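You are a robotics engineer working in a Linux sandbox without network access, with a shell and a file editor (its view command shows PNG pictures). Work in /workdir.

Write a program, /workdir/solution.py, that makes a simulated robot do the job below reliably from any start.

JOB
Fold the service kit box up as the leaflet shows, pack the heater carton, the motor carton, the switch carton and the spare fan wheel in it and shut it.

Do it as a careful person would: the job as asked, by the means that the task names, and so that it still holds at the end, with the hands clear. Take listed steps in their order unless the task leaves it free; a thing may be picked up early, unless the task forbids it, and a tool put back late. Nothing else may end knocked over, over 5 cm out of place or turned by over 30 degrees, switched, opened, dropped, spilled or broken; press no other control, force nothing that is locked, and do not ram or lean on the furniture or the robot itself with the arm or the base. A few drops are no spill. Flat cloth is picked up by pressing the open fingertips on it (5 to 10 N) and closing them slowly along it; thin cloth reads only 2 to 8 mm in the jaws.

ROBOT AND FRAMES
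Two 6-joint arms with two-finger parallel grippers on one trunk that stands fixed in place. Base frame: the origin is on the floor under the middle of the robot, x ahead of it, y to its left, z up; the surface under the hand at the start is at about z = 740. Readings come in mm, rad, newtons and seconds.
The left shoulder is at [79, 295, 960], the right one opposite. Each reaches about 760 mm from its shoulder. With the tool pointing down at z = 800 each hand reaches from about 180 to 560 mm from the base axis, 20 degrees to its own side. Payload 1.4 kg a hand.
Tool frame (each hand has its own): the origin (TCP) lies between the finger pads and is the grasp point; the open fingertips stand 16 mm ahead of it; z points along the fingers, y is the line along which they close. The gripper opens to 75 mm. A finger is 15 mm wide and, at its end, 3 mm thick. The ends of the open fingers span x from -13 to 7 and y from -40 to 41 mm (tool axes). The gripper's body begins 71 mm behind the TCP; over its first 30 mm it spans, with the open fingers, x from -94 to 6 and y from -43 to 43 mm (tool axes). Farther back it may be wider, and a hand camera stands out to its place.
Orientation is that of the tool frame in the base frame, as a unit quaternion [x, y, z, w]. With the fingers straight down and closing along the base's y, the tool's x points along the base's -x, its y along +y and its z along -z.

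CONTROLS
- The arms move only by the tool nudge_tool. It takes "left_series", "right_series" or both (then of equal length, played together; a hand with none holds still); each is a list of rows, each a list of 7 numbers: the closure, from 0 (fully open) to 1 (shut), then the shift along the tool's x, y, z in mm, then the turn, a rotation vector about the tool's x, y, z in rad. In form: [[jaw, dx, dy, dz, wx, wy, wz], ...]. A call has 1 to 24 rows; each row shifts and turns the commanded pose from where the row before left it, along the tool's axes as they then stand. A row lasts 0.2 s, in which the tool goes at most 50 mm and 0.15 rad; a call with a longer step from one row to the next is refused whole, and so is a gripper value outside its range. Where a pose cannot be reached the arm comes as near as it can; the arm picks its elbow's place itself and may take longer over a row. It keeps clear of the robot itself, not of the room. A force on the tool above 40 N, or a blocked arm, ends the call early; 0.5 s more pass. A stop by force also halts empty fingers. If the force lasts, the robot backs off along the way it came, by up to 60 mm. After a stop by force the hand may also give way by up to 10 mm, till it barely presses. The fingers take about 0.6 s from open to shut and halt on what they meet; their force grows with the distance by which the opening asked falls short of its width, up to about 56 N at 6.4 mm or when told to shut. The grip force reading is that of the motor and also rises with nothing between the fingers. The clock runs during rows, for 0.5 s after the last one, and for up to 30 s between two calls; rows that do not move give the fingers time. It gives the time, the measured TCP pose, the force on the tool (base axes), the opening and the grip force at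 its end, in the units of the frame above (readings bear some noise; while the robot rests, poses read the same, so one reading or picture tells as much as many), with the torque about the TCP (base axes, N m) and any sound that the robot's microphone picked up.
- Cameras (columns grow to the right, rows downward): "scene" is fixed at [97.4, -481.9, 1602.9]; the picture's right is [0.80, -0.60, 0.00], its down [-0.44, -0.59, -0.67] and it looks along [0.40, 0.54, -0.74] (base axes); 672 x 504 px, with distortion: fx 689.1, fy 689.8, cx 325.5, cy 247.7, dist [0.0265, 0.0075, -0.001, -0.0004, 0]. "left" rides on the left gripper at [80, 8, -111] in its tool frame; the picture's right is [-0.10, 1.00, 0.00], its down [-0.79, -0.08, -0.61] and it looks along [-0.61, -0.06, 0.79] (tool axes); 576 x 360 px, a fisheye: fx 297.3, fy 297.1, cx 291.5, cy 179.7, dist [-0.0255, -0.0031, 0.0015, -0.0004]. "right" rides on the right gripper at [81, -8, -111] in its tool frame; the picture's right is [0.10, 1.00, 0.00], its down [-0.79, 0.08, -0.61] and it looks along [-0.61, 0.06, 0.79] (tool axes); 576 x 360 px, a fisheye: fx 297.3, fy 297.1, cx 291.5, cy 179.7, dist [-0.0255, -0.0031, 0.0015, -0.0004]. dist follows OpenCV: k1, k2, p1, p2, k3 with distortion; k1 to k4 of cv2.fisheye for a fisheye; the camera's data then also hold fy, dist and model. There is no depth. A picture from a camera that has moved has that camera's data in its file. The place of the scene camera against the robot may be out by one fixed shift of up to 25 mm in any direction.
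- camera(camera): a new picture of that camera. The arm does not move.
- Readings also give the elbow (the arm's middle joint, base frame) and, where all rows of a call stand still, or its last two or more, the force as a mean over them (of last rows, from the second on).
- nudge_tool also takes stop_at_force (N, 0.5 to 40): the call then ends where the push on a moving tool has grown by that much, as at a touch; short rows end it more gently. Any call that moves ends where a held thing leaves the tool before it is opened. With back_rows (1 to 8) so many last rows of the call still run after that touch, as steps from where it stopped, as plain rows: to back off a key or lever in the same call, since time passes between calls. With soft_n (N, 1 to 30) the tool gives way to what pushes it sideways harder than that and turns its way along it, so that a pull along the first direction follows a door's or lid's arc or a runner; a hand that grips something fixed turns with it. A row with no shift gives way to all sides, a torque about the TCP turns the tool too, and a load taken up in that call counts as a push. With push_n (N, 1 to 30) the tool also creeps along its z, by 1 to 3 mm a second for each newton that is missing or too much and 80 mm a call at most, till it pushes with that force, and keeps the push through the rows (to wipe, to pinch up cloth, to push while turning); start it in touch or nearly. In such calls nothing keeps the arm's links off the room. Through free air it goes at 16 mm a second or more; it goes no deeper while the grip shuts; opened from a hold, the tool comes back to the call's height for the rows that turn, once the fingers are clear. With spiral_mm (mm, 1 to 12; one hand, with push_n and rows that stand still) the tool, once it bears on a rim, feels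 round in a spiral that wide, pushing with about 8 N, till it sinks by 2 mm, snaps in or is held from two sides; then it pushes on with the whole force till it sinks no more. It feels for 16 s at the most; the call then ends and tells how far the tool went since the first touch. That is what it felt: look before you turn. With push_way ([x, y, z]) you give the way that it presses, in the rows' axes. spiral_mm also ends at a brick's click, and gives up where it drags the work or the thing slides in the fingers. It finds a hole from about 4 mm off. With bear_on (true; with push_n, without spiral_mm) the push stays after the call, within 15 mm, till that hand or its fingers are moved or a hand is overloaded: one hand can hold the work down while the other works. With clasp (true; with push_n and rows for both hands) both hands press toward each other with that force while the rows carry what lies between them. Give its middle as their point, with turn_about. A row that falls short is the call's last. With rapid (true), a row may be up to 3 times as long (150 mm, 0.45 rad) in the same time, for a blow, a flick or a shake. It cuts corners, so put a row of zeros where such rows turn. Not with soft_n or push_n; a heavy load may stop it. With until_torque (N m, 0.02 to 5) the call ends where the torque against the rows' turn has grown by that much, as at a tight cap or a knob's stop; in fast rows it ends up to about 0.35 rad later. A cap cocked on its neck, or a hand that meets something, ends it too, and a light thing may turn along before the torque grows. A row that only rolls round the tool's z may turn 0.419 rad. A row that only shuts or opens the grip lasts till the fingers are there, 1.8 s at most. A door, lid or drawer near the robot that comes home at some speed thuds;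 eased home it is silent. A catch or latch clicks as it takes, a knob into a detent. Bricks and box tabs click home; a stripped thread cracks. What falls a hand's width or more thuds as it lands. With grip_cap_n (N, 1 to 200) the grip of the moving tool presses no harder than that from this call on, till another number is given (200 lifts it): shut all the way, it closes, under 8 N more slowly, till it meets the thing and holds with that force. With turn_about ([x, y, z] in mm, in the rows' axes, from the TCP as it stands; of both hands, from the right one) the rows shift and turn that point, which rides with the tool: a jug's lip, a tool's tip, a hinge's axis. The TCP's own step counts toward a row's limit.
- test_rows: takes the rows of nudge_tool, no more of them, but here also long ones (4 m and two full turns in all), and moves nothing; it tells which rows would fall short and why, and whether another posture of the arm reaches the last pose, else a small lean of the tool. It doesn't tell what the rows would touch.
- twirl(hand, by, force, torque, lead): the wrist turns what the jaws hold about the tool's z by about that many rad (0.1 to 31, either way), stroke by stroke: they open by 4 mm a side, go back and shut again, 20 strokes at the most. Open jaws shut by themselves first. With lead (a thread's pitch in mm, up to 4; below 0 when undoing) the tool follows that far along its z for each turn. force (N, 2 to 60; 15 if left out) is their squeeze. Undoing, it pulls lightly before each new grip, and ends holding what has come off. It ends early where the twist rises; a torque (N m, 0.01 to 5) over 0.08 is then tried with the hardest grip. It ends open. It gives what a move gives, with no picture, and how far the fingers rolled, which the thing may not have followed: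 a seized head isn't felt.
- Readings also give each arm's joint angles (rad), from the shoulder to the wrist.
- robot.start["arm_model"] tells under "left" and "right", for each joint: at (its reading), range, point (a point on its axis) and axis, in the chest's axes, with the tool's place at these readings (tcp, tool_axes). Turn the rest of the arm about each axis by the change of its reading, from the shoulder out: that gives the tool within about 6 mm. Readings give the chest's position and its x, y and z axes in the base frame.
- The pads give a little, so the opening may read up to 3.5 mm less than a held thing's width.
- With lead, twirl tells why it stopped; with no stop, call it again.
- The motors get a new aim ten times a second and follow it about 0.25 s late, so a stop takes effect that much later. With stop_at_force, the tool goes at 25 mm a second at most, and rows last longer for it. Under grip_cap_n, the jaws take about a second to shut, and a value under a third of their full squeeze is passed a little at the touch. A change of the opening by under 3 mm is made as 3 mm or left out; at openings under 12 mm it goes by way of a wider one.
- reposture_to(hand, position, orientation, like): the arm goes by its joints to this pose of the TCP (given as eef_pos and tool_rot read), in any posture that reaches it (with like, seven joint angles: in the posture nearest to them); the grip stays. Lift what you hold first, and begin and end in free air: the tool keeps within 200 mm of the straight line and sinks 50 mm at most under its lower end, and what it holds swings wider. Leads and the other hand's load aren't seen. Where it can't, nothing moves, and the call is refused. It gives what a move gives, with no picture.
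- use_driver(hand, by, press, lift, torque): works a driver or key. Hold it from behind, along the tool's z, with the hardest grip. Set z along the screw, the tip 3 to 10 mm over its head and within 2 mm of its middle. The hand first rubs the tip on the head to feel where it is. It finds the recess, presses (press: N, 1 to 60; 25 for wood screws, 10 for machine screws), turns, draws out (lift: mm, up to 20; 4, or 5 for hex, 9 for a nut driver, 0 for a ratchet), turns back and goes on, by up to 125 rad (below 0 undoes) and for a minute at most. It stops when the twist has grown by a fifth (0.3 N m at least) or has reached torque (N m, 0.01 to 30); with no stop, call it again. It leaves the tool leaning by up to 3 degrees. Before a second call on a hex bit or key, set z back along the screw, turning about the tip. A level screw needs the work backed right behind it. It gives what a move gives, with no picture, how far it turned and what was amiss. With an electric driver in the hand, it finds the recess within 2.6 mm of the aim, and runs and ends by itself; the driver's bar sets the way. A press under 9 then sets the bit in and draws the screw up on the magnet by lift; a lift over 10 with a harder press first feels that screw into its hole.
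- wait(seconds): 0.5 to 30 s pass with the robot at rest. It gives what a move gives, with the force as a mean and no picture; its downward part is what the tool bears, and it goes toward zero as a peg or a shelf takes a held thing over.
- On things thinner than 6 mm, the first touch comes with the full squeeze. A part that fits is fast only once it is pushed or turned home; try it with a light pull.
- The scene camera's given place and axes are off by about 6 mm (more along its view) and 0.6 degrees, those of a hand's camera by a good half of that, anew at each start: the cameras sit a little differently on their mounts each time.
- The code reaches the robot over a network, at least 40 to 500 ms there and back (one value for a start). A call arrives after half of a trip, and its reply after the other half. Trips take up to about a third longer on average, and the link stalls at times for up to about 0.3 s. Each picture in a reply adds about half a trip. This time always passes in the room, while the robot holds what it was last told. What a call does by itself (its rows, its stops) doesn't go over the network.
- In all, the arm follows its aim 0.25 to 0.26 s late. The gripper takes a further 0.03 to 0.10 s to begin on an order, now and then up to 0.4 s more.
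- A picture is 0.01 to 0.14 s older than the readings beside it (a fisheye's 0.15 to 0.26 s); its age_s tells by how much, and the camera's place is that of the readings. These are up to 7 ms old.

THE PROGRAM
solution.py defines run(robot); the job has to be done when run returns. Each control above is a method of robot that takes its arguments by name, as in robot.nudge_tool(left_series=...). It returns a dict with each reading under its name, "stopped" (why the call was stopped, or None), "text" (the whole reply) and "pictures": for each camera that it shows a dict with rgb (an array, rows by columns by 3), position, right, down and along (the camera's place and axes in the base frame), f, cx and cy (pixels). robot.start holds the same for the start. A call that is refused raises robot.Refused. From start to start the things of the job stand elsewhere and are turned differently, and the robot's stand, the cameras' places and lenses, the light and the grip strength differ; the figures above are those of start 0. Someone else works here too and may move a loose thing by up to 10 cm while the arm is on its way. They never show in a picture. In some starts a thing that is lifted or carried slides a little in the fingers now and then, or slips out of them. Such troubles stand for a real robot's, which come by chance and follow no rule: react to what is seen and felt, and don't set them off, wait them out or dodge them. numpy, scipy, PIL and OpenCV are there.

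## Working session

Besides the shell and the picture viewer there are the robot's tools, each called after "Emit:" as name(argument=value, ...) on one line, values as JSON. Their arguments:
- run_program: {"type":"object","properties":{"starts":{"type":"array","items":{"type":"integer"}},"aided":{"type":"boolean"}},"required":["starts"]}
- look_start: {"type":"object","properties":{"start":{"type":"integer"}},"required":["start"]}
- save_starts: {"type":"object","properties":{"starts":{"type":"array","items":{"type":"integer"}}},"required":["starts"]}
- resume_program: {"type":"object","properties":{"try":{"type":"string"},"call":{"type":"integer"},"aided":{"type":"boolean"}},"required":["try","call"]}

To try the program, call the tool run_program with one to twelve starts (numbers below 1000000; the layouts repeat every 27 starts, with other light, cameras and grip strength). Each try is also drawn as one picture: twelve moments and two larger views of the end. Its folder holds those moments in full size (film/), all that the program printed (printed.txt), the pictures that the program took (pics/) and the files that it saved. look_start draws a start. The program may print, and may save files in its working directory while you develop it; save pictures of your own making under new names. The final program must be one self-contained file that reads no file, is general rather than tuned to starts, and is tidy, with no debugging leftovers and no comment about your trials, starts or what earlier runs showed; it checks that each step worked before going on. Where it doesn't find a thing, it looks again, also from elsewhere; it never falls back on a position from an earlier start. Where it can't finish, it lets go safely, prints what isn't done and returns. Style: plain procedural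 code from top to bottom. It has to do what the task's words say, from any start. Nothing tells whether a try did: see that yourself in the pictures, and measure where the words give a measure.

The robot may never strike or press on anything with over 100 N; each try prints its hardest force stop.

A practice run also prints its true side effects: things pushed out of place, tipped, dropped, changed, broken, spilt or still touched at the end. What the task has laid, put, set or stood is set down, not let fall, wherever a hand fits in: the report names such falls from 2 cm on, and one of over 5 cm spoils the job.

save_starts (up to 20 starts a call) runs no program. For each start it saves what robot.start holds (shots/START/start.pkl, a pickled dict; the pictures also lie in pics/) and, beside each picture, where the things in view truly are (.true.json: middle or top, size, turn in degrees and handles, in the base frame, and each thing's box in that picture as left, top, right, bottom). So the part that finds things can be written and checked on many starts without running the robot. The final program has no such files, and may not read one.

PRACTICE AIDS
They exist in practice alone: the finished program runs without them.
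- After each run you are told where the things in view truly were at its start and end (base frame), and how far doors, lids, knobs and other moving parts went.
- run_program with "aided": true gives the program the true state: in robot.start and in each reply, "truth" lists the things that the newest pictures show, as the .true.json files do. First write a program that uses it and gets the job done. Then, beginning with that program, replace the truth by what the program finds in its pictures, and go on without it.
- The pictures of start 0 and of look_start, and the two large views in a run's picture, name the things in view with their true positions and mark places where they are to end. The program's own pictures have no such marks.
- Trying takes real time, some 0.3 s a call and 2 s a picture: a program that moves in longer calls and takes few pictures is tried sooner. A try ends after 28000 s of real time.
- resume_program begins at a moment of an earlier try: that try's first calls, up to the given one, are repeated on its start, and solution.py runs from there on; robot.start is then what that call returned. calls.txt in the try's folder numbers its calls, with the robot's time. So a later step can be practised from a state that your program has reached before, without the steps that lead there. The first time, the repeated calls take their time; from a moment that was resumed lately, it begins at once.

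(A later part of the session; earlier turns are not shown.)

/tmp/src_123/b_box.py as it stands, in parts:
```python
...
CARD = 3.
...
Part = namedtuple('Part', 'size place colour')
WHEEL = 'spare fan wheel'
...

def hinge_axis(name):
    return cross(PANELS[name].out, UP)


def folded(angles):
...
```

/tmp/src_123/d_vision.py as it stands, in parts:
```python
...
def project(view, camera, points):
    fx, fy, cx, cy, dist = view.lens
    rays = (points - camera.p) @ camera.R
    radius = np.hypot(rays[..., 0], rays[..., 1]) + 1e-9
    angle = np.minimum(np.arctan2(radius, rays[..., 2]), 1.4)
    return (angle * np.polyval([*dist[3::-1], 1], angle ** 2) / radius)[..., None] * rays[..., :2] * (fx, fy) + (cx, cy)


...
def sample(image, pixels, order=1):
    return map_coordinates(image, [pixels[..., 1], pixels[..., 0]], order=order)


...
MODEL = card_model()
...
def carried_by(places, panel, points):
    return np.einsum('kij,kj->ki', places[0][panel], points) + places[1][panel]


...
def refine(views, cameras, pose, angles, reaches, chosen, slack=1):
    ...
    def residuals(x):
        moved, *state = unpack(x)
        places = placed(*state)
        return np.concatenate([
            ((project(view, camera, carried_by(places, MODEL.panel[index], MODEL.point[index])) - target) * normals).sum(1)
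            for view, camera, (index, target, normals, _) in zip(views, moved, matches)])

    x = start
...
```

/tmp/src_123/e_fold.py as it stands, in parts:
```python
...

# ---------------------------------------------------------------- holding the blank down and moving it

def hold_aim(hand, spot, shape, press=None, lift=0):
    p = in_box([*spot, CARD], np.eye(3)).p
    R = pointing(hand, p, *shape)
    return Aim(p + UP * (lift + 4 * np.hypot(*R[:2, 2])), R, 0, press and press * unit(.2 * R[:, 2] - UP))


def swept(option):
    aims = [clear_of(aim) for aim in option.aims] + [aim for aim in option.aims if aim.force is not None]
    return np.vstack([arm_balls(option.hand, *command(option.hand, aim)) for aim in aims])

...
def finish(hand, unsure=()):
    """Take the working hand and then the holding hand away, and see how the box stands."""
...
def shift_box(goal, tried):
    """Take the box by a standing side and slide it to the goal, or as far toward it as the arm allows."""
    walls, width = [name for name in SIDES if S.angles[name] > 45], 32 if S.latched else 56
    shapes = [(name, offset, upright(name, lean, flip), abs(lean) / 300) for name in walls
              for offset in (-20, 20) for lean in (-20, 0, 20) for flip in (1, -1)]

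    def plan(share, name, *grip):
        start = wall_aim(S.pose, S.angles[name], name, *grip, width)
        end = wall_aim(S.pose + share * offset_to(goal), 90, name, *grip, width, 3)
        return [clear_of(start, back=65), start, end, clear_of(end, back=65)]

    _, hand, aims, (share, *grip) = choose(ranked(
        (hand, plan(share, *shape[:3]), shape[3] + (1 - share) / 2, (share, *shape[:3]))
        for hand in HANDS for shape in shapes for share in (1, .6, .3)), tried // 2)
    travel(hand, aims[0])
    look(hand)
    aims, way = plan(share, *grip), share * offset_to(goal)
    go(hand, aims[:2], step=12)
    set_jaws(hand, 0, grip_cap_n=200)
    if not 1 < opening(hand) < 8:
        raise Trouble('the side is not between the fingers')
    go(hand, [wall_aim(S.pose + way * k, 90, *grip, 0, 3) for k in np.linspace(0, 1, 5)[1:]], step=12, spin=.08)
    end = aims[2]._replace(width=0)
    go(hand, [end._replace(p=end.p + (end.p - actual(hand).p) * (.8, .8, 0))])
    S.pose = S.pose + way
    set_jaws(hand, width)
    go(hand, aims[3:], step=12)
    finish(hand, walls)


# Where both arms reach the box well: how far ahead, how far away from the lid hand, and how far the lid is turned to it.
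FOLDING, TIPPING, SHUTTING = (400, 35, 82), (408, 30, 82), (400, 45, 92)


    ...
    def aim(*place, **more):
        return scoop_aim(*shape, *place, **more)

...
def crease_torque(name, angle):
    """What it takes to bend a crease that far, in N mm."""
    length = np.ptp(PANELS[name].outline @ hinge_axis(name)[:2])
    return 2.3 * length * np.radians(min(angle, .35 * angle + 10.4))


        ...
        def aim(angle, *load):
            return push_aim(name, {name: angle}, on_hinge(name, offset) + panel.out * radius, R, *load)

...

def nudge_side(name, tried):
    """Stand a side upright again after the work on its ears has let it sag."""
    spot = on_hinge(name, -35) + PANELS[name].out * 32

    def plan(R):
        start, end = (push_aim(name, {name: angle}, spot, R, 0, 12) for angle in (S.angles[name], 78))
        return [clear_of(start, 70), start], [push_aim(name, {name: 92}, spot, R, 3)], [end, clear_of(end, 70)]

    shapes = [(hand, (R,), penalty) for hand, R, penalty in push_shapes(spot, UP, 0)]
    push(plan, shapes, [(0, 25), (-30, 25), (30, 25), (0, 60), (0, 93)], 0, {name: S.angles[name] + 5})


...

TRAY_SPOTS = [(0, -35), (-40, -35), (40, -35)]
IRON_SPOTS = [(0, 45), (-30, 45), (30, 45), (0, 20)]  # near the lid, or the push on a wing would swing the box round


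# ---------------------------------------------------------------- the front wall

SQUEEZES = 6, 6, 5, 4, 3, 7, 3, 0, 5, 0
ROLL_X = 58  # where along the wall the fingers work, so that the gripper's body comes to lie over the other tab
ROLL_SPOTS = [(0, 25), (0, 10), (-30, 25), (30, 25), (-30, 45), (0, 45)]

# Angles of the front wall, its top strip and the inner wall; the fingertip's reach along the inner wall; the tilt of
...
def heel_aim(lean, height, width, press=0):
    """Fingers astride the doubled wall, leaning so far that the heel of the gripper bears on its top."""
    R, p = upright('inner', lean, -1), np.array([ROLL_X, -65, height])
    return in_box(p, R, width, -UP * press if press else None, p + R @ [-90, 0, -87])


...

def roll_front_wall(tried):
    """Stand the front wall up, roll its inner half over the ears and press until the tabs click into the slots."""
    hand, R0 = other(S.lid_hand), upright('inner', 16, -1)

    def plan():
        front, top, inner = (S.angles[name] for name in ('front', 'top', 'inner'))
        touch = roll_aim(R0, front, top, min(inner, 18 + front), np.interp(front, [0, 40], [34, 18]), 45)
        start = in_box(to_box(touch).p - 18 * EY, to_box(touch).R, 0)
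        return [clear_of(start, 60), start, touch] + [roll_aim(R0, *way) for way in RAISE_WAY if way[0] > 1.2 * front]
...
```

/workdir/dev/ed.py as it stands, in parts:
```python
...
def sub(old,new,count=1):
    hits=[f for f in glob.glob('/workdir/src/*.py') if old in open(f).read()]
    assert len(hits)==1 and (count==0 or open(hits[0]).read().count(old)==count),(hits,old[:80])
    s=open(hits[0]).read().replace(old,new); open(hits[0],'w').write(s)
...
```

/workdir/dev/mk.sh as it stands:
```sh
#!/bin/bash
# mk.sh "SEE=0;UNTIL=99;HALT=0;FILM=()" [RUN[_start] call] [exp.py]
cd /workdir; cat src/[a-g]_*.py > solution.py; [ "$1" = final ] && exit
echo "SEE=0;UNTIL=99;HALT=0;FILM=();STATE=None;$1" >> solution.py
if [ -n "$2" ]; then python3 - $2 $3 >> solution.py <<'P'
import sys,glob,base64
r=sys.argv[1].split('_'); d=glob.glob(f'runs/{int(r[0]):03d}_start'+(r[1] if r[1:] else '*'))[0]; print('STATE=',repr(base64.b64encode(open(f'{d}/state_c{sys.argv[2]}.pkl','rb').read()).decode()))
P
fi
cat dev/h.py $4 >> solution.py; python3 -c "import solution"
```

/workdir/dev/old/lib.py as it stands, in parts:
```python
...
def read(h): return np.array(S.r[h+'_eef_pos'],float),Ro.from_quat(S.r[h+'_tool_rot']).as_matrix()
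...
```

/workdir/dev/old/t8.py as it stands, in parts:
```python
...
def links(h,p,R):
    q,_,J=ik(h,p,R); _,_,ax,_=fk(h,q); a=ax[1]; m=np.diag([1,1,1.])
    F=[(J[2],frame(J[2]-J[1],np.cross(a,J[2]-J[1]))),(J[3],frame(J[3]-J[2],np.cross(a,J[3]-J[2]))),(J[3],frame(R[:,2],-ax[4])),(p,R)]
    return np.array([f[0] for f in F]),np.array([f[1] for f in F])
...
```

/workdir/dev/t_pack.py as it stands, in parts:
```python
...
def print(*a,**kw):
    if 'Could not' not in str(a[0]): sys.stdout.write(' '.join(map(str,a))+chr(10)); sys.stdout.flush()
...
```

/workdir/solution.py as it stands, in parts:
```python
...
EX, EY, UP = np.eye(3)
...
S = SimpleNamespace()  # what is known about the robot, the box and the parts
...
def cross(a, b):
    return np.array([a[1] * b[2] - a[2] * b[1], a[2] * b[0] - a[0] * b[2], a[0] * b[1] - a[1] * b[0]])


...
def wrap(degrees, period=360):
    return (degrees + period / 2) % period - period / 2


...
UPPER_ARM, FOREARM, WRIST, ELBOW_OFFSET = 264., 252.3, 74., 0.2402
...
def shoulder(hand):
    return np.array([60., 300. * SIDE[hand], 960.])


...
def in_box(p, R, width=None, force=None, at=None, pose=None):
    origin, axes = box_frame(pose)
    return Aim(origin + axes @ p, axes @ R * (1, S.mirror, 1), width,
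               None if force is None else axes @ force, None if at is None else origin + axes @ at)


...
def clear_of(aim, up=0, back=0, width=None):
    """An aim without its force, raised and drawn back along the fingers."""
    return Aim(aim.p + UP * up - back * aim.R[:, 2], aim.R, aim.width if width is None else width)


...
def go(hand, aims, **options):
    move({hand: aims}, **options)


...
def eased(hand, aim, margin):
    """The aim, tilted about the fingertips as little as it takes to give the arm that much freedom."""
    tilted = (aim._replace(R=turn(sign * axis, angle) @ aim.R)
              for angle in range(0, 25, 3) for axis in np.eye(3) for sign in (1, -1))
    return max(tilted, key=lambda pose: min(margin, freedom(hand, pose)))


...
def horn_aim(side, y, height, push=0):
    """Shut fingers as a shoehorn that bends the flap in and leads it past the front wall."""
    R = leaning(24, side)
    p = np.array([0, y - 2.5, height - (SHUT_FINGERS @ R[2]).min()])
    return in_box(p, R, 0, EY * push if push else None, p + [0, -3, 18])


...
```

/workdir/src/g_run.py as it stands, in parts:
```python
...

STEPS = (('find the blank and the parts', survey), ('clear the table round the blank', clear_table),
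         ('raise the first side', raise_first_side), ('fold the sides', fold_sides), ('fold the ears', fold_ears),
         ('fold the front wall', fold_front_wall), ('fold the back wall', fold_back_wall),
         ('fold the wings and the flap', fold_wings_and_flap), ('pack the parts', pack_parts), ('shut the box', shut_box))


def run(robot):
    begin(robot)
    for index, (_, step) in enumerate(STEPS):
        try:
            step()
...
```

```bash
cd /workdir; sed -n '331,600p' src/d_vision.py
```

```text
        go_home(hand)
    see_box([snap(hand) for hand in HANDS], unsure)


# ---------------------------------------------------------------- seeing the parts

def colour_patches(name, view):
    """Outlines of the patches that have a part's colour, in pixels, and where along them table or card lies beyond.
    The wheel's white ring is sought at several levels of brightness."""
    blue = view.image[..., 2]
    glare = (view.warm < -.04) & (view.yellow > 0) & (blue > 80)
    blue_table = (abs(view.warm + .12) < .1) & (abs(view.yellow + .15) < .09) & (blue > 70) & (name == 'switch carton')
    ground = (view.card + view.table > .5) | glare | blue_table
    mask = PARTS[name].colour(view.warm, view.yellow) & (view.image.max(2) > 22)
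    usual = np.median(blue[ground]) if ground.any() else 255
    open_air = cv2.dilate(cv2.erode(np.uint8(ground), np.ones((3, 3))), np.ones((11, 11)))
    for level in (1.2, 1.55, 1.9, 2.3) if name == WHEEL else (0,):
        patches = cv2.morphologyEx(np.uint8(mask & (blue > level * usual)), cv2.MORPH_CLOSE, np.ones((3, 3)))
        for contour in cv2.findContours(patches, cv2.RETR_EXTERNAL, cv2.CHAIN_APPROX_NONE)[0]:
            pixels = contour[::1 + len(contour) // 150, 0]
            free = open_air[pixels[:, 1], pixels[:, 0]] & ((pixels > 0) & (pixels < np.array(blue.shape[::-1]) - 1)).all(1)
            if free.sum() > 24 and cv2.contourArea(cv2.convexHull(contour)) > 80:
                yield pixels.astype(float), free > 0


def part_corners(name, size, pose):
    """The corners of a carton, or points round the wheel's top, whose bright rim looks a little wider than it is."""
    corners = ([(.54 * cos(a), .54 * sin(a), 1) for a in range(0, 360, 15)] if name == WHEEL else
               list(itertools.product((-.5, .5), (-.5, .5), (0, 1))))
    return np.multiply(corners, size) @ turn(UP, pose[3]).T + pose[:3]


def fit_part(name, size, view, pixels, free, foot):
    """The pose of a part that accounts best for a patch, and the share of its outline that the patch bears out.
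    They are compared on a screen that stands at the part and faces the camera."""
    eye, level = camera_of(view).p, foot + size[2] * (1 if name == WHEEL else .5)
    middle, _, heading = cv2.minAreaRect(np.float32(seen_at(view, pixels, level)))
    sight = np.r_[middle, level] - eye
    distance, screen = np.linalg.norm(sight), frame(sight, camera_of(view).R[:, 0])
    grain = distance / view.lens[0]
    tolerance = 1 + grain

    def on_screen(rays):
        return (rays @ screen)[:, :2] * distance / (rays @ screen)[:, 2:]

    def outline_of(pose):
        corners = on_screen(part_corners(name, size, pose) - eye)
        return corners[cv2.convexHull(np.float32(corners), returnPoints=False)[:, 0]]

    def beyond(pose):
        outline = outline_of(pose)
        edges = np.roll(outline, -1, 0) - outline
        normals = edges[:, ::-1] * (1, -1) / np.linalg.norm(edges, axis=1)[:, None]
        gaps = ((points[:, None] - outline) * normals).sum(2).max(1) + grain / 2
        return np.where(free, gaps, np.maximum(gaps, 0))

    def merit(pose):
        outline, gaps = outline_of(pose), beyond(pose)
        rim = np.vstack([np.linspace(a, b, int(np.linalg.norm(b - a) / 3) + 1, endpoint=False)
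                         for a, b in zip(outline, np.roll(outline, -1, 0))])
        borne = cdist(rim, points[free & (abs(gaps) < tolerance)]).min(1, initial=99) < 2 + tolerance
        doubt = grain * distance / -sight[2] / 12 + ((pose[2] - foot) / 25) ** 2
        return borne.mean() - 2 * (gaps > 2 * tolerance).mean() - doubt

    def fitted(pose, tolerances, give):
        for step in tolerances:
            pose = solve(beyond, pose, np.r_[pose[:2], foot, pose[3]], np.array([40, 40, give, 40]),
                         6 / len(points) / grain ** 2, step, 2)
        return pose

    points = on_screen(rays_through(view, pixels))
    starts = [np.r_[middle + shift * size[0] * turn(UP, angle)[:2, 0], foot, angle] for shift in (0, -.25, .25)
              for angle in ([0] if name == WHEEL else heading + np.arange(0, 180, 45))]
    pose = fitted(max((fitted(start, (10, 4), 1.) for start in starts), key=merit), (tolerance, tolerance / 2), 2.5)
    return merit(pose), np.r_[pose[:2], foot, pose[3]]


def sight_part(name, views, foot=None):
    """The best sighting of a part in these pictures: merit, pose and size.
    A carton may lie on its side, and in the tray a part may lean on another one."""
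    size = length, width, height = PARTS[name].size
    sightings = [(-.3, None, None)]
    for view in views:
        for pixels, free in colour_patches(name, view):
            points = seen_at(view, pixels, (foot or TABLE) + height)
            middle, extent = np.r_[points.mean(0), TABLE + CARD][None], np.ptp(points, axis=0).max()
            if 150 < middle[0, 0] < 900 and abs(middle[0, 1]) < 700 and .5 * width < extent < length + 70:
                level = foot or TABLE + CARD * (card_gap(middle) < 1)
                ways = [(size, level, 0)] + [((length, height, width), level, .15)] * (name != WHEEL)
                for shape, base, doubt in ways + [(size, level + 15, .3)] * int(in_tray(middle) and not foot):
                    merit, pose = fit_part(name, shape, view, pixels, free, base)
                    sightings.append((merit - doubt, pose, shape))
    return max(sightings, key=lambda sighting: sighting[0])


def see_part(name, views):
    """Note where a part lies, or forget it if the pictures do not show it. Less is needed to see it in its old place."""
    merit, pose, size = sight_part(name, views)
    before = S.parts.pop(name, None)
    if merit > .35 or merit > .15 and before is not None and np.linalg.norm((pose - before)[:2]) < 25:
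        if before is not None:
            pose[3] = before[3] + wrap(pose[3] - before[3], 180) * (name != WHEEL)
        S.parts[name], S.sizes[name] = pose, size
    return name in S.parts


def table_edge(side):
    """How far the table reaches to one side. The floor has its colour, but begins with a straight step in brightness."""
    ys, steps = np.arange(300, 700, 2.), 0
    points = np.dstack(np.broadcast_arrays(np.arange(330, 640, 4.)[:, None], ys * side, TABLE))
    for view in S.first_views:
        near, far = (project(view, camera_of(view), points + gap * side * EY) for gap in (-6, 6))
        other_things = np.minimum(sample(view.table, near), sample(view.table, far)) < .5
        step = np.ma.array(sample(view.shade, near) - sample(view.shade, far), mask=other_things)
        steps += np.ma.median(step, 0).filled(0) * (step.count(0) > 20)
    return side * ys[steps.argmax() if steps.max() > .2 else -1]


def table_is_free(points):
    """Whether the first pictures show bare table, or the blank on it, at and round these points."""
    ring = [(22 * cos(a), 22 * sin(a), 0) for a in range(0, 360, 45)]
    points = (points[points[:, 2] < TABLE + 1, None] + ring).reshape(-1, 3)
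    bare = np.max([sample(view.table + view.card, project(view, camera_of(view), points)) for view in S.first_views], 0)
    return S.edges[0] < points[:, 1].min() and points[:, 1].max() < S.edges[1] and bare.min() > .5


def scan_table(shift=0):
    """Pictures of the whole table within reach."""
    views = []
    for hand in HANDS:
        go_home(other(hand))
        for x, lean in ((290, 0), (400, 27)):
            travel(hand, Aim(np.array([x + abs(shift) / 3, (230 + shift) * SIDE[hand], 975]),
                             turn(EY, -lean) @ frame(-UP, -EX), 75))
            views.append(snap(hand))
    go_home(HANDS[1])
    return views


def look_closely(point):
    """A picture of a place on the table, from as steeply above as the nearer arm gets."""
    hand = HANDS[int(point[1] < 0)]
    aims = (clear_of(Aim(point, pointing(hand, point, lean), 75), back=back)
            for lean in range(0, 61, 10) for back in (130, 180, 230))
    travel(hand, next((aim for aim in aims if aim.p[0] < 570 and freedom(hand, aim) > .1), home(hand)))
    view = snap(hand)
    go_home(hand)
    return view


def find_part(name):
    """Scan the table for a part, and take a close look at what may be that part."""
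    for shift in (0, 150, -130):
        views = scan_table(shift)
        glimpse = sight_part(name, views)[1]
        if see_part(name, views) or glimpse is not None and see_part(name, [look_closely(glimpse[:3])]):
            return
    raise Trouble(f'the {name} is nowhere to be seen')


# ---------------------------------------------------------------- the first look round

def fit_blank(view, poses):
    """The camera's pose and that of the blank as one picture shows its flat panels, and how well it bears them out."""
    fits, flat = [], ~family([name for name in NAMES if S.angles[name]])
    for pose in poses:
        pose = search_poses([view], pose, (45, 45, 9), (5, 5, 3))[0]
        cameras, pose, _ = refine([view], [camera_of(view)], pose, S.angles, (20, 12, 6, 3, 2), flat, 8)
        found, missed = agreement([view], cameras, pose, S.angles, flat)
        fits.append((found - missed, cameras[0], pose))
    return max(fits, key=lambda fit: fit[0])


def find_blank():
    for shift in (0, -130, 150):
        views, fits = scan_table(shift), []
        for view in views:
            poses = search_poses([view], (460, 0, 0), (200, 340, 175), (20, 20, 10))
            turned = next(pose for pose in poses if abs(wrap(pose[2] - poses[0][2])) > 100)
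            fits.append(fit_blank(view, [poses[0], turned]))
        merit, _, pose = max(fits, key=lambda fit: fit[0])
        if merit > 50:
            return pose, views
    raise GiveUp('the blank is nowhere to be seen')


def sight_blank(hand):
    """Look at the blank from several postures: the joint readings, and the hand's true pose relative to the blank."""
    middle, views, sightings = in_box([0, 55, 0], np.eye(3)).p, [], []
    for lean, side, roll, height in ((10, 0, 0, 150), (30, 25, -60, 100), (5, -25, 60, 100), (35, -10, 20, 80)):
        p = middle + [0, 50 * SIDE[hand], height]
        R = pointing(hand, p, lean, side * SIDE[hand], roll * SIDE[hand])
        toward = unit((shoulder(hand) - p) * (1, 1, 0))
        travel(hand, max((Aim(p + toward * back, R, 75) for back in range(0, 240, 10)),
                         key=lambda aim: min(.15, freedom(hand, aim), (arm_gap(hand, aim) - 30) / 200)))
        views.append(snap(hand))
    go_home(hand)
    views.append(snap(hand))
    if not S.sightings:
        S.mount[hand] = fit_mount(views)
    for view in views:
        merit, camera, (x, y, heading) = fit_blank(view, [S.pose])
        R, axes = camera.R @ S.mount[hand].R.T, turn(UP, heading)
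        if merit > 30:
            sightings.append((hand, view.q, (camera.p - R @ S.mount[hand].p - (x, y, TABLE)) @ axes, axes.T @ R))
    if len(sightings) < 3:
        raise Trouble('the blank was not seen well enough')
    return sightings


def calibrate():
    """Find the errors of the arms' readings from all sightings of the blank, at each place where it has rested."""
    S.angles = {name: angle * (angle > 15) for name, angle in S.angles.items()}
    rests = S.sightings + [(S.pose, sight_blank('left') + sight_blank('right'))]

    def residuals(x):
        errors = dict(zip(HANDS, x[:18].reshape(2, 9)))
        parts = [x[:18] / np.tile([.012, .012, .012, .05, .05, .05, 12, 12, 5], 2)]
        for hand in HANDS:
            p, R = np.array([300, 330 * SIDE[hand], 914]), frame(-UP, -EX)
            parts.append((corrected(hand, inverse(hand, p, R)[0], errors[hand]).p - p) / 5)
        for pose, (_, sightings) in zip(x[18:].reshape(-1, 3), rests):
            origin, axes = np.r_[pose[:2], TABLE], turn(UP, pose[2])
            for hand, q, p, R in sightings:
                tool = corrected(hand, q, errors[hand])
                parts += [origin + axes @ p - tool.p, turn_vector(axes @ R @ tool.R.T) / .005]
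        return np.concatenate(parts)

    start = least_squares(residuals, np.concatenate([np.zeros(18)] + [pose for pose, _ in rests]), x_scale='jac').x
    fit = least_squares(residuals, start, x_scale='jac', loss='soft_l1', f_scale=2)
    if np.percentile(abs(fit.fun[-6 * len(rests[-1][1]):]), 82) > 3.5:
        raise Trouble('the sightings of the blank disagree')
    S.pose, S.errors, S.sightings = fit.x[-3:], dict(zip(HANDS, fit.x[:18].reshape(2, 9))), rests
    S.usual_errors = dict(S.errors)
    for hand in HANDS:
        S.aim[hand] = corrected(hand, inverse(hand, *S.sent[hand])[0])._replace(width=75)


def survey():
    def locate(_):
        S.pose, S.first_views = find_blank()
        calibrate()

    insist('measure the blank', lambda: S.sightings, locate, 3)
    S.mirror = -1 if sin(S.pose[2]) > 0 else 1
    S.lid_hand = 'right' if S.mirror > 0 else 'left'
    S.edges = table_edge(-1), table_edge(1)
    for name in PARTS:
        see_part(name, S.first_views)
    review()
```

```bash
cd /workdir; cat src/f_pack.py
```

```text
# ---------------------------------------------------------------- moving the parts

def grips(name):
    """Ways to take a part: height of the TCP over its foot and tool axes in its frame, width, penalty."""
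    length, width, height = S.sizes[name]
    for heading in range(0, 360, 30 if name == WHEEL else 180 if length > 60 else 90):
        lengthwise = heading % 180 == 90
        for pitch in range(-60, 61, 15):
            R = turn(UP, heading) @ turn(EY, pitch) @ frame(-UP, EX)
            lowest = min((R @ [x, 0, TIP])[2] for x in (-7, 5))
            yield (max(.35 * height - 2, 4) - lowest, R), length if lengthwise else width, abs(pitch) / 300 + .03 * lengthwise


def grip_aim(pose, grip, width):
    R = turn(UP, pose[3]) @ grip[1]
    return Aim(pose[:3] + UP * grip[0] + TIP * R[:, 2], R, min(75, width))


def carry_options(name, goals, packing=False):
    """`goals` are poses with a penalty each."""
    pose, candidates = S.parts[name], []
    for hand, (grip, width, penalty) in itertools.product(HANDS, grips(name)):
        take = grip_aim(pose, grip, width + (8 if in_tray(pose[None, :3]) else 30))
        if freedom(hand, take) > .06 and card_gap(hand_points(*take[:3])) > 0:
            for goal, cost in goals:
                put = grip_aim(goal, grip, width + (6 if packing else 20))
                candidates.append((hand, [clear_of(take, 45, 35), take, clear_of(put, 80), put], penalty + cost,
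                                   (grip, width, goal)))
    return ranked(candidates, [name, 'floor'], gap=2 if packing else None)


def set_down(hand):
    """Lower what the hand carries until it rests on what is below, and let go."""
    here, held = actual(hand), S.carried[1]
    S.carried = None
    if opening(hand) > 10:
        drop = (here.p + held @ here.R.T)[:, 2].min() - TABLE
        go(hand, [clear_of(here, -drop)], step=6)
        set_jaws(hand, opening(hand) + 10)


def take_up(name, option):
    """Close in on a part, looking at it on the way, and grip it gently."""
    hand, grip, take, lead = option.hand, option.shape[0], option.aims[1], 0
    travel(hand, option.aims[0])
    for up, back, allowed in ((18, 14, 20), (0, 0, 8)):
        if not see_part(name, [snap(hand)]):
            raise Trouble(f'the {name} is no longer there')
        planned, take = take, grip_aim(S.parts[name], grip, take.width)
        if np.linalg.norm(take.p - planned.p) > allowed or freedom(hand, take) < 0:
            raise Trouble(f'the {name} has been moved')
        lead = follow(hand, [clear_of(take, up, back)], lead, step=10)
    set_jaws(hand, 0, 6, grip_cap_n=12)
    S.carried = hand, (part_points(name, S.parts.pop(name)) - take.p) @ take.R


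def way_into_tray(name, hand, grip, goal):
    """Look at the box and at how a part sits in the fingers. It goes down well clear of the back ears, and then slides up to them."""
    before, view = S.pose, look(hand)
    goal = moved_with_box(goal, before)
    put = grip_aim(goal, grip, 0)
    held = actual(hand).p - put.p + goal[:3]
    merit, seen, _ = sight_part(name, [view], held[2])
    if merit > .3 and name != WHEEL:
        put = put._replace(p=put.p - np.clip(seen[:3] - held, -15, 15))
    origin, axes = box_frame()
    entry = put._replace(p=put.p - axes[:, 1] * max(0, ((part_points(name, goal) - origin) @ axes[:, 1]).max() - 50))
    return goal, [clear_of(entry, 45), clear_of(entry, 15), clear_of(put, 2), put]


def carry(name, option, packing=False):
    hand, (grip, width, goal) = option.hand, option.shape

    def check_grip():
        if abs(opening(hand) - width + 1.5) > 6:
            raise Trouble(f'the {name} is not in the fingers')

    take_up(name, option)
    check_grip()
    go(hand, [clear_of(actual(hand), 25, 10, 0)], step=10)
    check_grip()
    put = grip_aim(goal, grip, 0)
    travel(hand, clear_of(put, 62 if packing else 25, width=None), step=20)
    check_grip()
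    goal, way = way_into_tray(name, hand, grip, goal) if packing else (goal, [clear_of(put, 15), put])
    trace(hand, way, step=8)
    check_grip()
    S.carried, S.parts[name] = None, goal
    set_jaws(hand, width + (6 if packing else 20))
    go(hand, [clear_of(S.aim[hand], 10, 15), clear_of(S.aim[hand], 55, 25)], step=10)
    see_part(name, [look(hand) if packing else snap(hand)])
    finish(hand)


def rake(name, tried):
    """Draw a part nearer that is beyond the grip's reach, with the shut fingers hooked over its far edge."""
    def plan(hand, lean, roll):
        pose, half = S.parts[name], np.array(S.sizes[name]) / 2
        out = unit((pose[:3] - shoulder(hand)) * (1, 1, 0))
        edge = pose[:3] + out / abs(out @ turn(UP, pose[3]) / half).max() + UP * 2 * half[2]
        hook = Aim(edge + 9 * out - UP, pointing(hand, edge, lean, 0, roll), 0, -3 * UP)
        drawn = hook._replace(p=hook.p - 80 * out)
        return [clear_of(hook, 50, 35, 75), clear_of(hook, 16), hook, drawn, clear_of(drawn, 50)]

    shapes = itertools.product(HANDS, range(35, 71, 5), (90, -90))
    _, hand, aims, shape = choose(ranked(((shape[0], plan(*shape), shape[1] / 300, shape) for shape in shapes),
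                                         [name], gap=10), tried // 2)
    travel(hand, aims[0])
    before = S.parts[name]
    if not see_part(name, [snap(hand)]) or np.linalg.norm((S.parts[name] - before)[:2]) > 30:
        raise Trouble(f'the {name} has been moved')
    aims = plan(*shape)
    lead = trace(hand, [aims[0]._replace(width=0), aims[1]], step=10)
    follow(hand, aims[2:], lead * (1, 1, 0), step=6)
    S.parts[name][:2] += (aims[3].p - aims[2].p)[:2]
    go(hand, [clear_of(aims[4], back=35, width=75)])
    see_part(name, [snap(hand)])
    finish(hand)


def gap_to_blank(points):
    """Distance on the table from all that the flat blank covers on its way to the working place."""
    way = offset_to(work_pose(FOLDING))
    gaps = []
    for share in np.linspace(0, 1, 6):
        origin, axes = box_frame(S.pose + way * share)
        gaps += [outside(((points - origin) @ axes)[:, :2], panel.outline).min() for panel in PANELS.values()]
    return min(gaps)


def park(name, tried):
    """Set a part down on a free piece of the table beside the box, where it is easy to take again."""
    goals = []
    for x, y, heading in itertools.product(range(380, 601, 55), range(-550, 551, 50), range(0, 180, 45)):
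        goal = np.array([x, y, TABLE, heading])
        points = part_points(name, goal)
        if abs(y) > 200 and table_is_free(points) and part_gap(points, [name]) > 38 and gap_to_blank(points) > 55:
            cost = np.linalg.norm(goal[:2] - S.parts[name][:2]) / 3000 + abs(wrap(heading, 180)) / 900 + abs(x - 470) / 1500
            goals += [(goal, cost), (goal + (0, 0, 0, 180), cost)]
    options = carry_options(name, sorted(goals, key=lambda goal: goal[1])[:80])
    if not options and S.parts[name][0] > 560:
        rake(name, tried)
    else:
        carry(name, choose(options, tried // 2))


def handle(task, name, done, act):
    """Work on a part until the task is done, and look for it whenever it is lost from sight."""
    insist(task, lambda: name in S.parts and done(part_points(name, S.parts[name])),
           lambda tried: act(name, tried) if name in S.parts else find_part(name), 12)


def clear_table():
    for name in PARTS:
        handle(f'move the {name} out of the way', name, lambda points: gap_to_blank(points) > 40, park)


def in_tray(points, margin=0):
    """Whether points lie within the tray, clear of where the wings and the flap come down."""
    origin, axes = box_frame()
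    x, y, _ = ((points - origin) @ axes).T
    return S.latched and abs(x).max() < 70 - margin and -49 + margin < y.min() and y.max() < 66 - margin


def free_places(name):
    """The best poses on the tray's floor for a part: near its own place, and clear of the others."""
    places = []
    for x, y, heading in itertools.product(range(-58, 59, 4), range(-32, 49, 4), (0, 90)):
        pose = np.r_[in_box([x, y, CARD], np.eye(3)).p, S.pose[2] - 90 + heading]
        points = part_points(name, pose)
        gap = part_gap(points, [name])
        if in_tray(points, 4) and gap > 3:
            away = np.subtract((x, y, heading), PARTS[name].place) * (1, 1, .3)
            places.append((np.linalg.norm(away) - 2 * min(gap, 10), pose))
    places.sort(key=lambda place: place[0])
    return [pose for cost, pose in places[:5] if cost < places[0][0] + 5]


def pack(name, tried):
    """Carry a part into the tray, or, if no grip suits both places, to where it can be gripped anew."""
    for place in free_places(name):
        goals = [(place + (0, 0, 0, more), 0) for more in range(0, 360, 30 if name == WHEEL else 180)]
        options = carry_options(name, goals, packing=True)
        if options and options[0].score > -.1:
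            return carry(name, choose(options, tried // 3), packing=True)
    park(name, tried)


# ---------------------------------------------------------------- shutting the lid

def leaning(lean, side):
    """Fingers down, closing along the box's y, and leaning toward the lid."""
    return turn(EX, lean) @ turn(EY, side) @ frame(-UP, EX)


def fork_aim(side, width):
    """Open fingers astride the front wall: they keep the tray from sliding and tipping."""
    return in_box([0, -64.5, 38], leaning(30, side), width)


def horn_aim(side, y, height, push=0):
    """Shut fingers as a shoehorn that bends the flap in and leads it past the front wall."""
    R = leaning(24, side)
    p = np.array([0, y - 2.5, height - (SHUT_FINGERS @ R[2]).min()])
    return in_box(p, R, 0, EY * push if push else None, p + [0, -3, 18])


def flap_aim(R0, back, lid, flap, width):
    axes, shift = folded(bent({'back': back, 'lid': lid, 'flap': flap}))['flap']
    return in_box(shift + axes @ [0, 268, CARD / 2], axes @ turn(EX, -90) @ R0, width)


def lid_aim(side, back, lid, lean, reach=50, load=1, more=0, gap=0, stop=0, wider=0):
    """One fingertip on the lid, `reach` from its crease; the other finger behind the back wall."""
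    R, across = leaning(-lean, side), turn(EX, -lean) @ EY
    rest = max(S.lid_rest, .6 * max(0, lid - 25)) - 7
    push = load * (380 * np.radians(max(0, lid - rest)) + more) / reach + .01
    p, _, _, force, _ = to_box(push_aim('lid', {'back': back, 'lid': lid}, (0, 118 + reach), R, push, gap,
                                        one_finger(R, across)))
    behind = np.array([0, sin(back), -cos(back)])
    width = np.clip((2.5 - (p - PANELS['back'].hinge) @ behind) / (across @ behind) + wider, 45, 72)
    width = np.clip((p[2] - 9) / sin(lean), 0, width)  # the lower finger stays off the table
    return in_box(p + across * width / 2, R, width, force - EY * stop, p + across * width * stop / (push + stop))


def lift_lid(tried):
    """Lift the lid by its flap, so that it stays off the table and a finger gets under it."""
    def plan(R0):
        start = flap_aim(R0, S.angles['back'], S.angles['lid'], S.angles['flap'] + 5, 40)
        return [clear_of(start, back=60), start, flap_aim(R0, 52, 16, 40, 3)]

    _, hand, aims, R0 = choose(ranked((S.lid_hand, plan(R0), abs(lean) / 200, R0) for lean in range(-24, 25, 8)
                                      for R0 in (upright('flap', lean, 1), upright('flap', lean, -1))), tried // 2)
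    travel(hand, aims[0])
    look(hand, ['flap'])
    go(hand, plan(R0)[:2], step=12)
    set_jaws(hand, 0, 5, grip_cap_n=40)
    if not 1 < opening(hand) < 8:
        raise Trouble('the flap is not between the fingers')
    go(hand, [flap_aim(R0, *angles, 0) for angles in ((15, 4, 58), (30, 9, 52), (42, 13, 46), (52, 16, 40))],
       step=12, spin=.1)
    free = flap_aim(R0, 18, 7, 52, 34)
    go(hand, [flap_aim(R0, 38, 12, 50, 0), free._replace(width=0), free, free, clear_of(free, back=60)], step=12, spin=.1)
    S.angles.update(back=20, lid=5)
    look(hand, ['back', 'flap'])


# Back wall, lid, lean of the hand and its reach along the lid, on the way over the tray.
LID_WAY = ((32, 11, 50, 105), (48, 16, 48, 85), (54, 19, 44, 50), (66, 24, 42, 50), (78, 31, 40, 50),
           (87, 40, 40, 50), (89, 52, 38, 50), (89, 61, 36, 50))
# Place and push of the shoehorn, and the lid's angle and the extra torque on it, as the flap goes in.
TUCK_WAY = ((-72, 70, 1, 65, 0), (-60, 70, 3, 65, 0), (-50, 70, 4.5, 65, 0), (-49, 68, 4.5, 66, 30),
            (-49, 57, 4.5, 73, 130), (-50, 47, 4, 79, 260), (-53, 46, 2.5, 82, 380), (-55, 46, 1.5, 84, 450))


def swing_lid_over(tried):
    """Get a finger under the lid and swing it over until its flap hangs above the front wall."""
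    def plan(side):
        back, lid = S.angles['back'], S.angles['lid']
        way = [lid_aim(side, max(back, angles[0]), max(lid, angles[1]), *angles[2:], wider=30 * (lid > 20))
               for angles in LID_WAY if angles[0] > back + 5]  # a lid that is bent already does not lift the back wall
        touch = lid_aim(side, back, lid, np.interp(back + lid, [40, 90], [52, 44]),
                        np.interp(back + lid, [40, 90], [112, 70]), load=0, wider=30 * (lid > 20))
        start = Aim(touch.p + box_frame()[1] @ EY * 40, touch.R, touch.width)
        return [clear_of(start, 110), start, touch] + way

    _, hand, aims, side = choose(ranked((S.lid_hand, plan(side), abs(side) / 200, side)
                                        for side in (-20, -10, 0, 10, 20)), tried // 2)
    travel(hand, aims[0])
    go(hand, aims[1:2], step=12, grip_cap_n=200)
    go(hand, aims[2:5], step=8)
    for aim in aims[5:]:
        go(hand, [aim] * 2, step=8)
    S.angles.update(back=88, lid=61)
    return side


def tuck_flap(tried):
    """Swing the lid over with one hand, while the other steadies the tray and then leads the flap in."""
    front, back = other(S.lid_hand), S.lid_hand
    _, _, aims, side = choose(ranked(
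        (front, [clear_of(fork_aim(side, 45), back=70), fork_aim(side, 45), horn_aim(side, -125, 80),
                 horn_aim(side, -49, 46, 5)], abs(side) / 200, side) for side in (-20, -10, 0, 10, 20)))
    travel(front, aims[0])
    look(front)
    go(front, [fork_aim(side, 45)], step=10)
    trace(front, [fork_aim(side, 21)] * 2, step=8)
    if S.angles['back'] + S.angles['lid'] < 18:
        lift_lid(tried)
    lid_side = swing_lid_over(tried)
    go(front, [clear_of(S.aim[front], width=30), clear_of(S.aim[front], back=25, width=30), horn_aim(side, -125, 80)], step=8)
    go(back, [lid_aim(lid_side, 88, 65, 34)] * 2, step=8)
    S.angles.update(lid=66, flap=55)
    look(front)
    lead = follow(front, [horn_aim(side, -100, 70)], gain=.7, step=8)
    for y, height, push, lid, more in TUCK_WAY:
        horn = horn_aim(side, y, height, push)
        move({front: [horn._replace(p=horn.p + lead)] * 2,
              back: [lid_aim(lid_side, 88, lid, 34, more=more, stop=push / 3)] * 2}, step=6)
        lead = lead + .6 * (horn.p - actual(front).p)
    move({front: [horn_aim(side, -57, 52), horn_aim(side, -64, 64), horn_aim(side, -110, 80)],
          back: [lid_aim(lid_side, 88, 84, 32, more=300)] * 3}, step=6)
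    press_lid(lid_side)


def press_lid(side):
    away = lid_aim(side, 89, 90, 28, load=0, gap=30)
    go(S.lid_hand, [lid_aim(side, 89, 88, 28, more=200)] * 3, step=6)
    go(S.lid_hand, [lid_aim(side, 89, 90, 28, load=0), away, clear_of(away, 60)], step=6)
    S.angles.update(back=88, lid=90, flap=86)
    go_home(S.lid_hand)
    review(['back', 'lid'])
    if S.trust < .6:
        S.angles.update(back=50, lid=35, flap=60)
        review(['back', 'lid'])


def shut_lid(tried):
    S.lid_rest = min(50, S.angles['lid'])
    if S.angles['back'] + S.angles['lid'] < 155:
        return tuck_flap(tried)
    touch = lid_aim(0, S.angles['back'], S.angles['lid'], 30, load=0)
    travel(S.lid_hand, clear_of(touch, 80))
    go(S.lid_hand, [touch], step=8)
    press_lid(0)


def is_shut():
    return S.trust > .6 and S.angles['back'] > 80 and S.angles['back'] + S.angles['lid'] > 172
```

```bash
cd /workdir; dev/mk.sh final; awk 'length>120 {print FILENAME":"FNR": "length}' src/*.py; python3 - <<'E'
import ast,re,collections
s=open('solution.py').read(); t=ast.parse(s)
names=collections.Counter(n.id for n in ast.walk(t) if isinstance(n,ast.Name) and isinstance(n.ctx,ast.Load))
for n in t.body:
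    if isinstance(n,(ast.FunctionDef,ast.ClassDef)) and not names[n.name]: print('unused def',n.name)
    if isinstance(n,ast.Assign):
        for x in ast.walk(n.targets[0]):
            if isinstance(x,ast.Name) and not names[x.id]: print('unused',x.id)
    if isinstance(n,(ast.Import,ast.ImportFrom)):
        for a in n.names:
            if not names[a.asname or a.name]: print('unused import',a.name)
for f in ast.walk(t):
    if isinstance(f,ast.FunctionDef):
        loads={n.id for n in ast.walk(f) if isinstance(n,ast.Name) and isinstance(n.ctx,ast.Load)}
        for a in f.args.args:
            if a.arg not in loads and a.arg!='_': print('unused arg',f.name,a.arg)
        for n in ast.walk(f):
            if isinstance(n,ast.Name) and isinstance(n.ctx,ast.Store) and n.id not in loads and n.id!='_': print('unused local',f.name,n.id)
attrs=collections.Counter((n.attr,type(n.ctx).__name__) for n in ast.walk(t) if isinstance(n,ast.Attribute) and isinstance(n.value,ast.Name) and n.value.id=='S')
print([a for a,c in attrs if c=='Store' and not attrs[(a,'Load')]])
E
awk 'length>120' src/*.py
```

```text
src/a_base.py:121: 121
src/b_box.py:45: 124
src/b_box.py:48: 121
src/d_vision.py:121: 121
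src/d_vision.py:139: 122
src/d_vision.py:243: 123
src/d_vision.py:301: 124
src/d_vision.py:351: 123
src/d_vision.py:427: 121
src/d_vision.py:438: 121
src/e_fold.py:156: 121
src/e_fold.py:183: 121
src/e_fold.py:309: 121
src/e_fold.py:339: 125
src/e_fold.py:437: 122
src/e_fold.py:482: 124
src/f_pack.py:11: 126
src/f_pack.py:58: 134
src/f_pack.py:138: 124
src/f_pack.py:243: 122
src/f_pack.py:291: 126
src/g_run.py:87: 122
unused def run
unused arg nudge_side tried
unused arg roll_front_wall tried
[]
    places = np.cumsum([shoulder(hand), 20 * out, UPPER_ARM * links[0], FOREARM * links[1], WRIST * links[2], 0 * UP], 0)
PARTS = {'heater carton': Part((100, 34, 26), (-46, 8, 90), lambda warm, yellow: (warm - yellow / 2 > .2) & (yellow > .08)),
         WHEEL: Part((42, 42, 16), (42, -20, 0), lambda warm, yellow: (abs(warm - .05) < .15) & (abs(yellow - .1) < .2))}
        inner, outer = (sample(bright, pixels[:, None] + normals[:, None] * (offsets + d)[:, None]) for d in (-.75, .75))
                rims += [((index,) * 3, p - 3 * tab * EY + UP * CARD * (face > 0), tangent, cross(tangent, UP), face * UP)
            ((project(view, camera, carried_by(places, MODEL.panel[index], MODEL.point[index])) - target) * normals).sum(1)
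    return SimpleNamespace(pose=pose, angles=angles, cameras=cameras, merit=found - .4 * missed, trust=found / (missed + 1))
            free = open_air[pixels[:, 1], pixels[:, 0]] & ((pixels > 0) & (pixels < np.array(blue.shape[::-1]) - 1)).all(1)
    """Note where a part lies, or forget it if the pictures do not show it. Less is needed to see it in its old place."""
    """How far the table reaches to one side. The floor has its colour, but begins with a straight step in brightness."""
# Where both arms reach the box well: how far ahead, how far away from the lid hand, and how far the lid is turned to it.
    return in_box(inner + T @ out * span / 2, R, span if width is None else width, force, inner + T @ out * span * share)
    shapes = [(hand, (offset, R, weight), penalty + (22 - weight) / 50) for offset in (-35, 0, 35) for weight in (22, 17)
        arc = [aim(angle, crease_torque(name, angle) / 42) for angle in np.linspace(start, far, int((far - start) / 15) + 2)]
        way = [in_box([0, y, z], R, 0) for y, z in ((-30, 44), (-80, 44), (-100, 40), (-118, 32), (-138, 25), (-150, 14))]
    go(hand, [heel_aim(27, 23, 13), heel_aim(27, 23, 30), eased(hand, clear_of(heel_aim(16, 23, 30), 55, 15), .08)], step=8)
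            yield (max(.35 * height - 2, 4) - lowest, R), length if lengthwise else width, abs(pitch) / 300 + .03 * lengthwise
    """Look at the box and at how a part sits in the fingers. It goes down well clear of the back ears, and then slides up to them."""
            cost = np.linalg.norm(goal[:2] - S.parts[name][:2]) / 3000 + abs(wrap(heading, 180)) / 900 + abs(x - 470) / 1500
    go(hand, [flap_aim(R0, 38, 12, 50, 0), free._replace(width=0), free, free, clear_of(free, back=60)], step=12, spin=.1)
    go(front, [clear_of(S.aim[front], width=30), clear_of(S.aim[front], back=25, width=30), horn_aim(side, -125, 80)], step=8)
         ('fold the wings and the flap', fold_wings_and_flap), ('pack the parts', pack_parts), ('shut the box', shut_box))
```

```bash
cd /workdir; cat > /tmp/e.py <<'E'
exec(open('/workdir/dev/ed.py').read())
sub("""    places = np.cumsum([shoulder(hand), 20 * out, UPPER_ARM * links[0], FOREARM * links[1], WRIST * links[2], 0 * UP], 0)
""","""    places = np.cumsum([shoulder(hand), 20 * out, UPPER_ARM * links[0], FOREARM * links[1], WRIST * links[2],
                        np.zeros(3)], 0)
""")
s=open('/workdir/src/b_box.py').read(); i=s.index("PARTS = {"); j=s.index("\n\n\ndef hinge_axis")
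open('/workdir/src/b_box.py','w').write(s[:i]+"""PARTS = {
    'heater carton': Part((100, 34, 26), (-46, 8, 90), lambda warm, yellow: (warm - yellow / 2 > .2) & (yellow > .08)),
    'motor carton': Part((58, 32, 26), (18, 32, 0), lambda warm, yellow: (warm < -.1) & (yellow < -.12)),
    'switch carton': Part((48, 28, 22), (-2, -20, 90), lambda warm, yellow: (warm > .15) & (yellow < -.12)),
    WHEEL: Part((42, 42, 16), (42, -20, 0), lambda warm, yellow: (abs(warm - .05) < .15) & (abs(yellow - .1) < .2))}"""+s[j:])
sub("""(sample(bright, pixels[:, None] + normals[:, None] * (offsets + d)[:, None]) for d in (-.75, .75))""","""(sample(bright, pixels[:, None] + normals[:, None] * (offsets + d)[:, None])
                        for d in (-.75, .75))""")
sub("""                rims += [((index,) * 3, p - 3 * tab * EY + UP * CARD * (face > 0), tangent, cross(tangent, UP), face * UP)
                         for face in (1, -1)]""","""                rims += [((index,) * 3, p - 3 * tab * EY + UP * CARD * (face > 0), tangent, cross(tangent, UP),
                          face * UP) for face in (1, -1)]""")
sub("""        return np.concatenate([
            ((project(view, camera, carried_by(places, MODEL.panel[index], MODEL.point[index])) - target) * normals).sum(1)
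            for view, camera, (index, target, normals, _) in zip(views, moved, matches)])
""","""        return np.concatenate([
            (project(view, camera, carried_by(places, MODEL.panel[index], MODEL.point[index])) - target) * normals
            for view, camera, (index, target, normals, _) in zip(views, moved, matches)]).sum(1)
""")
sub("""cameras=cameras, merit=found - .4 * missed, trust=found / (missed + 1))""","""cameras=cameras, merit=found - .4 * missed,
                           trust=found / (missed + 1))""")
sub("""            free = open_air[pixels[:, 1], pixels[:, 0]] & ((pixels > 0) & (pixels < np.array(blue.shape[::-1]) - 1)).all(1)
""","""            in_picture = ((pixels > 0) & (pixels < np.array(blue.shape[::-1]) - 1)).all(1)
            free = open_air[pixels[:, 1], pixels[:, 0]] & in_picture
""")
sub("Note where a part lies, or forget it if the pictures do not show it. Less is needed to see it in its old place.","Note where a part lies, or forget it if the pictures do not show it. A fainter sight will do in its old place.")
sub("How far the table reaches to one side. The floor has its colour, but begins with a straight step in brightness.","How far the table reaches to one side. The floor has its colour, but begins with a step in brightness.")
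sub("# Where both arms reach the box well: how far ahead, how far away from the lid hand, and how far the lid is turned to it.","# Where both arms reach the box well: how far ahead, how far from the lid hand, and how far the lid is turned to it.")
sub("""    return in_box(inner + T @ out * span / 2, R, span if width is None else width, force, inner + T @ out * span * share)
""","""    across = T @ out * span
    return in_box(inner + across / 2, R, span if width is None else width, force, inner + across * share)
""")
sub("""    shapes = [(hand, (offset, R, weight), penalty + (22 - weight) / 50) for offset in (-35, 0, 35) for weight in (22, 17)
""","""    shapes = [(hand, (offset, R, weight), penalty + (22 - weight) / 50)
              for offset in (-35, 0, 35) for weight in (22, 17)
""")
sub("""        arc = [aim(angle, crease_torque(name, angle) / 42) for angle in np.linspace(start, far, int((far - start) / 15) + 2)]
""","""        arc = [aim(angle, crease_torque(name, angle) / 42)
               for angle in np.linspace(start, far, int((far - start) / 15) + 2)]
""")
sub("""        way = [in_box([0, y, z], R, 0) for y, z in ((-30, 44), (-80, 44), (-100, 40), (-118, 32), (-138, 25), (-150, 14))]
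""","""        way = [in_box([0, y, z], R, 0)
               for y, z in ((-30, 44), (-80, 44), (-100, 40), (-118, 32), (-138, 25), (-150, 14))]
""")
sub("""    go(hand, [heel_aim(27, 23, 13), heel_aim(27, 23, 30), eased(hand, clear_of(heel_aim(16, 23, 30), 55, 15), .08)], step=8)
""","""    away = eased(hand, clear_of(heel_aim(16, 23, 30), 55, 15), .08)
    go(hand, [heel_aim(27, 23, 13), heel_aim(27, 23, 30), away], step=8)
""")
sub("""            yield (max(.35 * height - 2, 4) - lowest, R), length if lengthwise else width, abs(pitch) / 300 + .03 * lengthwise
""","""            grip = max(.35 * height - 2, 4) - lowest, R
            yield grip, length if lengthwise else width, abs(pitch) / 300 + .03 * lengthwise
""")
sub("""Look at the box and at how a part sits in the fingers. It goes down well clear of the back ears, and then slides up to them.""","""Look at the box and at how a part sits in the fingers, and plan its way in.
    It goes down well clear of the back ears, and then slides up to them.""")
sub("""            cost = np.linalg.norm(goal[:2] - S.parts[name][:2]) / 3000 + abs(wrap(heading, 180)) / 900 + abs(x - 470) / 1500
""","""            distance = np.linalg.norm(goal[:2] - S.parts[name][:2])
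            cost = distance / 3000 + abs(wrap(heading, 180)) / 900 + abs(x - 470) / 1500
""")
sub("""free, free, clear_of(free, back=60)], step=12, spin=.1)""","""free, free, clear_of(free, back=60)],
       step=12, spin=.1)""")
sub("""    go(front, [clear_of(S.aim[front], width=30), clear_of(S.aim[front], back=25, width=30), horn_aim(side, -125, 80)], step=8)
""","""    fork = clear_of(S.aim[front], width=30)
    go(front, [fork, clear_of(fork, back=25), horn_aim(side, -125, 80)], step=8)
""")
s=open('/workdir/src/g_run.py').read(); i=s.index("STEPS = ("); j=s.index("\n\n\ndef run")
open('/workdir/src/g_run.py','w').write(s[:i]+"""STEPS = (('find the blank and the parts', survey),
         ('clear the table round the blank', clear_table),
         ('raise the first side', raise_first_side),
         ('fold the sides', fold_sides),
         ('fold the ears', fold_ears),
         ('fold the front wall', fold_front_wall),
         ('fold the back wall', fold_back_wall),
         ('fold the wings and the flap', fold_wings_and_flap),
         ('pack the parts', pack_parts),
         ('shut the box', shut_box))"""+s[j:])
sub("def nudge_side(name, tried):","def nudge_side(name, _):")
sub("def roll_front_wall(tried):","def roll_front_wall(_):")
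sub("""

TRAY_SPOTS = [(0, -35), (-40, -35), (40, -35)]
IRON_SPOTS = [(0, 45), (-30, 45), (30, 45), (0, 20)]  # near the lid, or the push on a wing would swing the box round
""","")
sub("""# ---------------------------------------------------------------- holding the blank down and moving it

""","""# ---------------------------------------------------------------- holding the blank down and moving it

# Where both arms reach the box well: how far ahead, how far from the lid hand, and how far the lid is turned to it.
FOLDING, TIPPING, SHUTTING = (400, 35, 82), (408, 30, 82), (400, 45, 92)
# Where the free hand may press on the floor panel while the other one works.
TRAY_SPOTS = [(0, -35), (-40, -35), (40, -35)]
ROLL_SPOTS = [(0, 25), (0, 10), (-30, 25), (30, 25), (-30, 45), (0, 45)]
IRON_SPOTS = [(0, 45), (-30, 45), (30, 45), (0, 20)]  # near the lid, or the push on a wing would swing the box round


""")
sub("""    finish(hand, walls)


# Where both arms reach the box well: how far ahead, how far from the lid hand, and how far the lid is turned to it.
FOLDING, TIPPING, SHUTTING = (400, 35, 82), (408, 30, 82), (400, 45, 92)
""","""    finish(hand, walls)
""")
sub("""over the other tab
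ROLL_SPOTS = [(0, 25), (0, 10), (-30, 25), (30, 25), (-30, 45), (0, 45)]
""","""over the other tab
""")
E
python3 /tmp/e.py; dev/mk.sh final; awk 'length>120 {print FILENAME":"FNR": "length}' src/*.py; python3 -c "import solution"; diff <(cat /tmp/src_123/*) solution.py | grep -c '^>' ; grep -n -B3 -A4 "the front wall$" src/e_fold.py | head -30; sed -n '/def fit_box/,+0p' src/d_vision.py; timeout 300 python3 dev/t_box.py 2>&1 | tail -5
```

```text
59
385-    push(plan, shapes, IRON_SPOTS, tried, {name: 92, 'flap': S.angles['flap']}, ignore=(name, 'lid'), gap=5)
386-
387-
388:# ---------------------------------------------------------------- the front wall
389-
390-SQUEEZES = 6, 6, 5, 4, 3, 7, 3, 0, 5, 0
391-ROLL_X = 58  # where along the wall the fingers work, so that the gripper's body comes to lie over the other tab
392-
def fit_box(views, pose, unsure):
Traceback (most recent call last):
  File "/workdir/dev/t_box.py", line 6, in <module>
    for run in sys.argv[1].split(','):
               ~~~~~~~~^^^
IndexError: list index out of range
```

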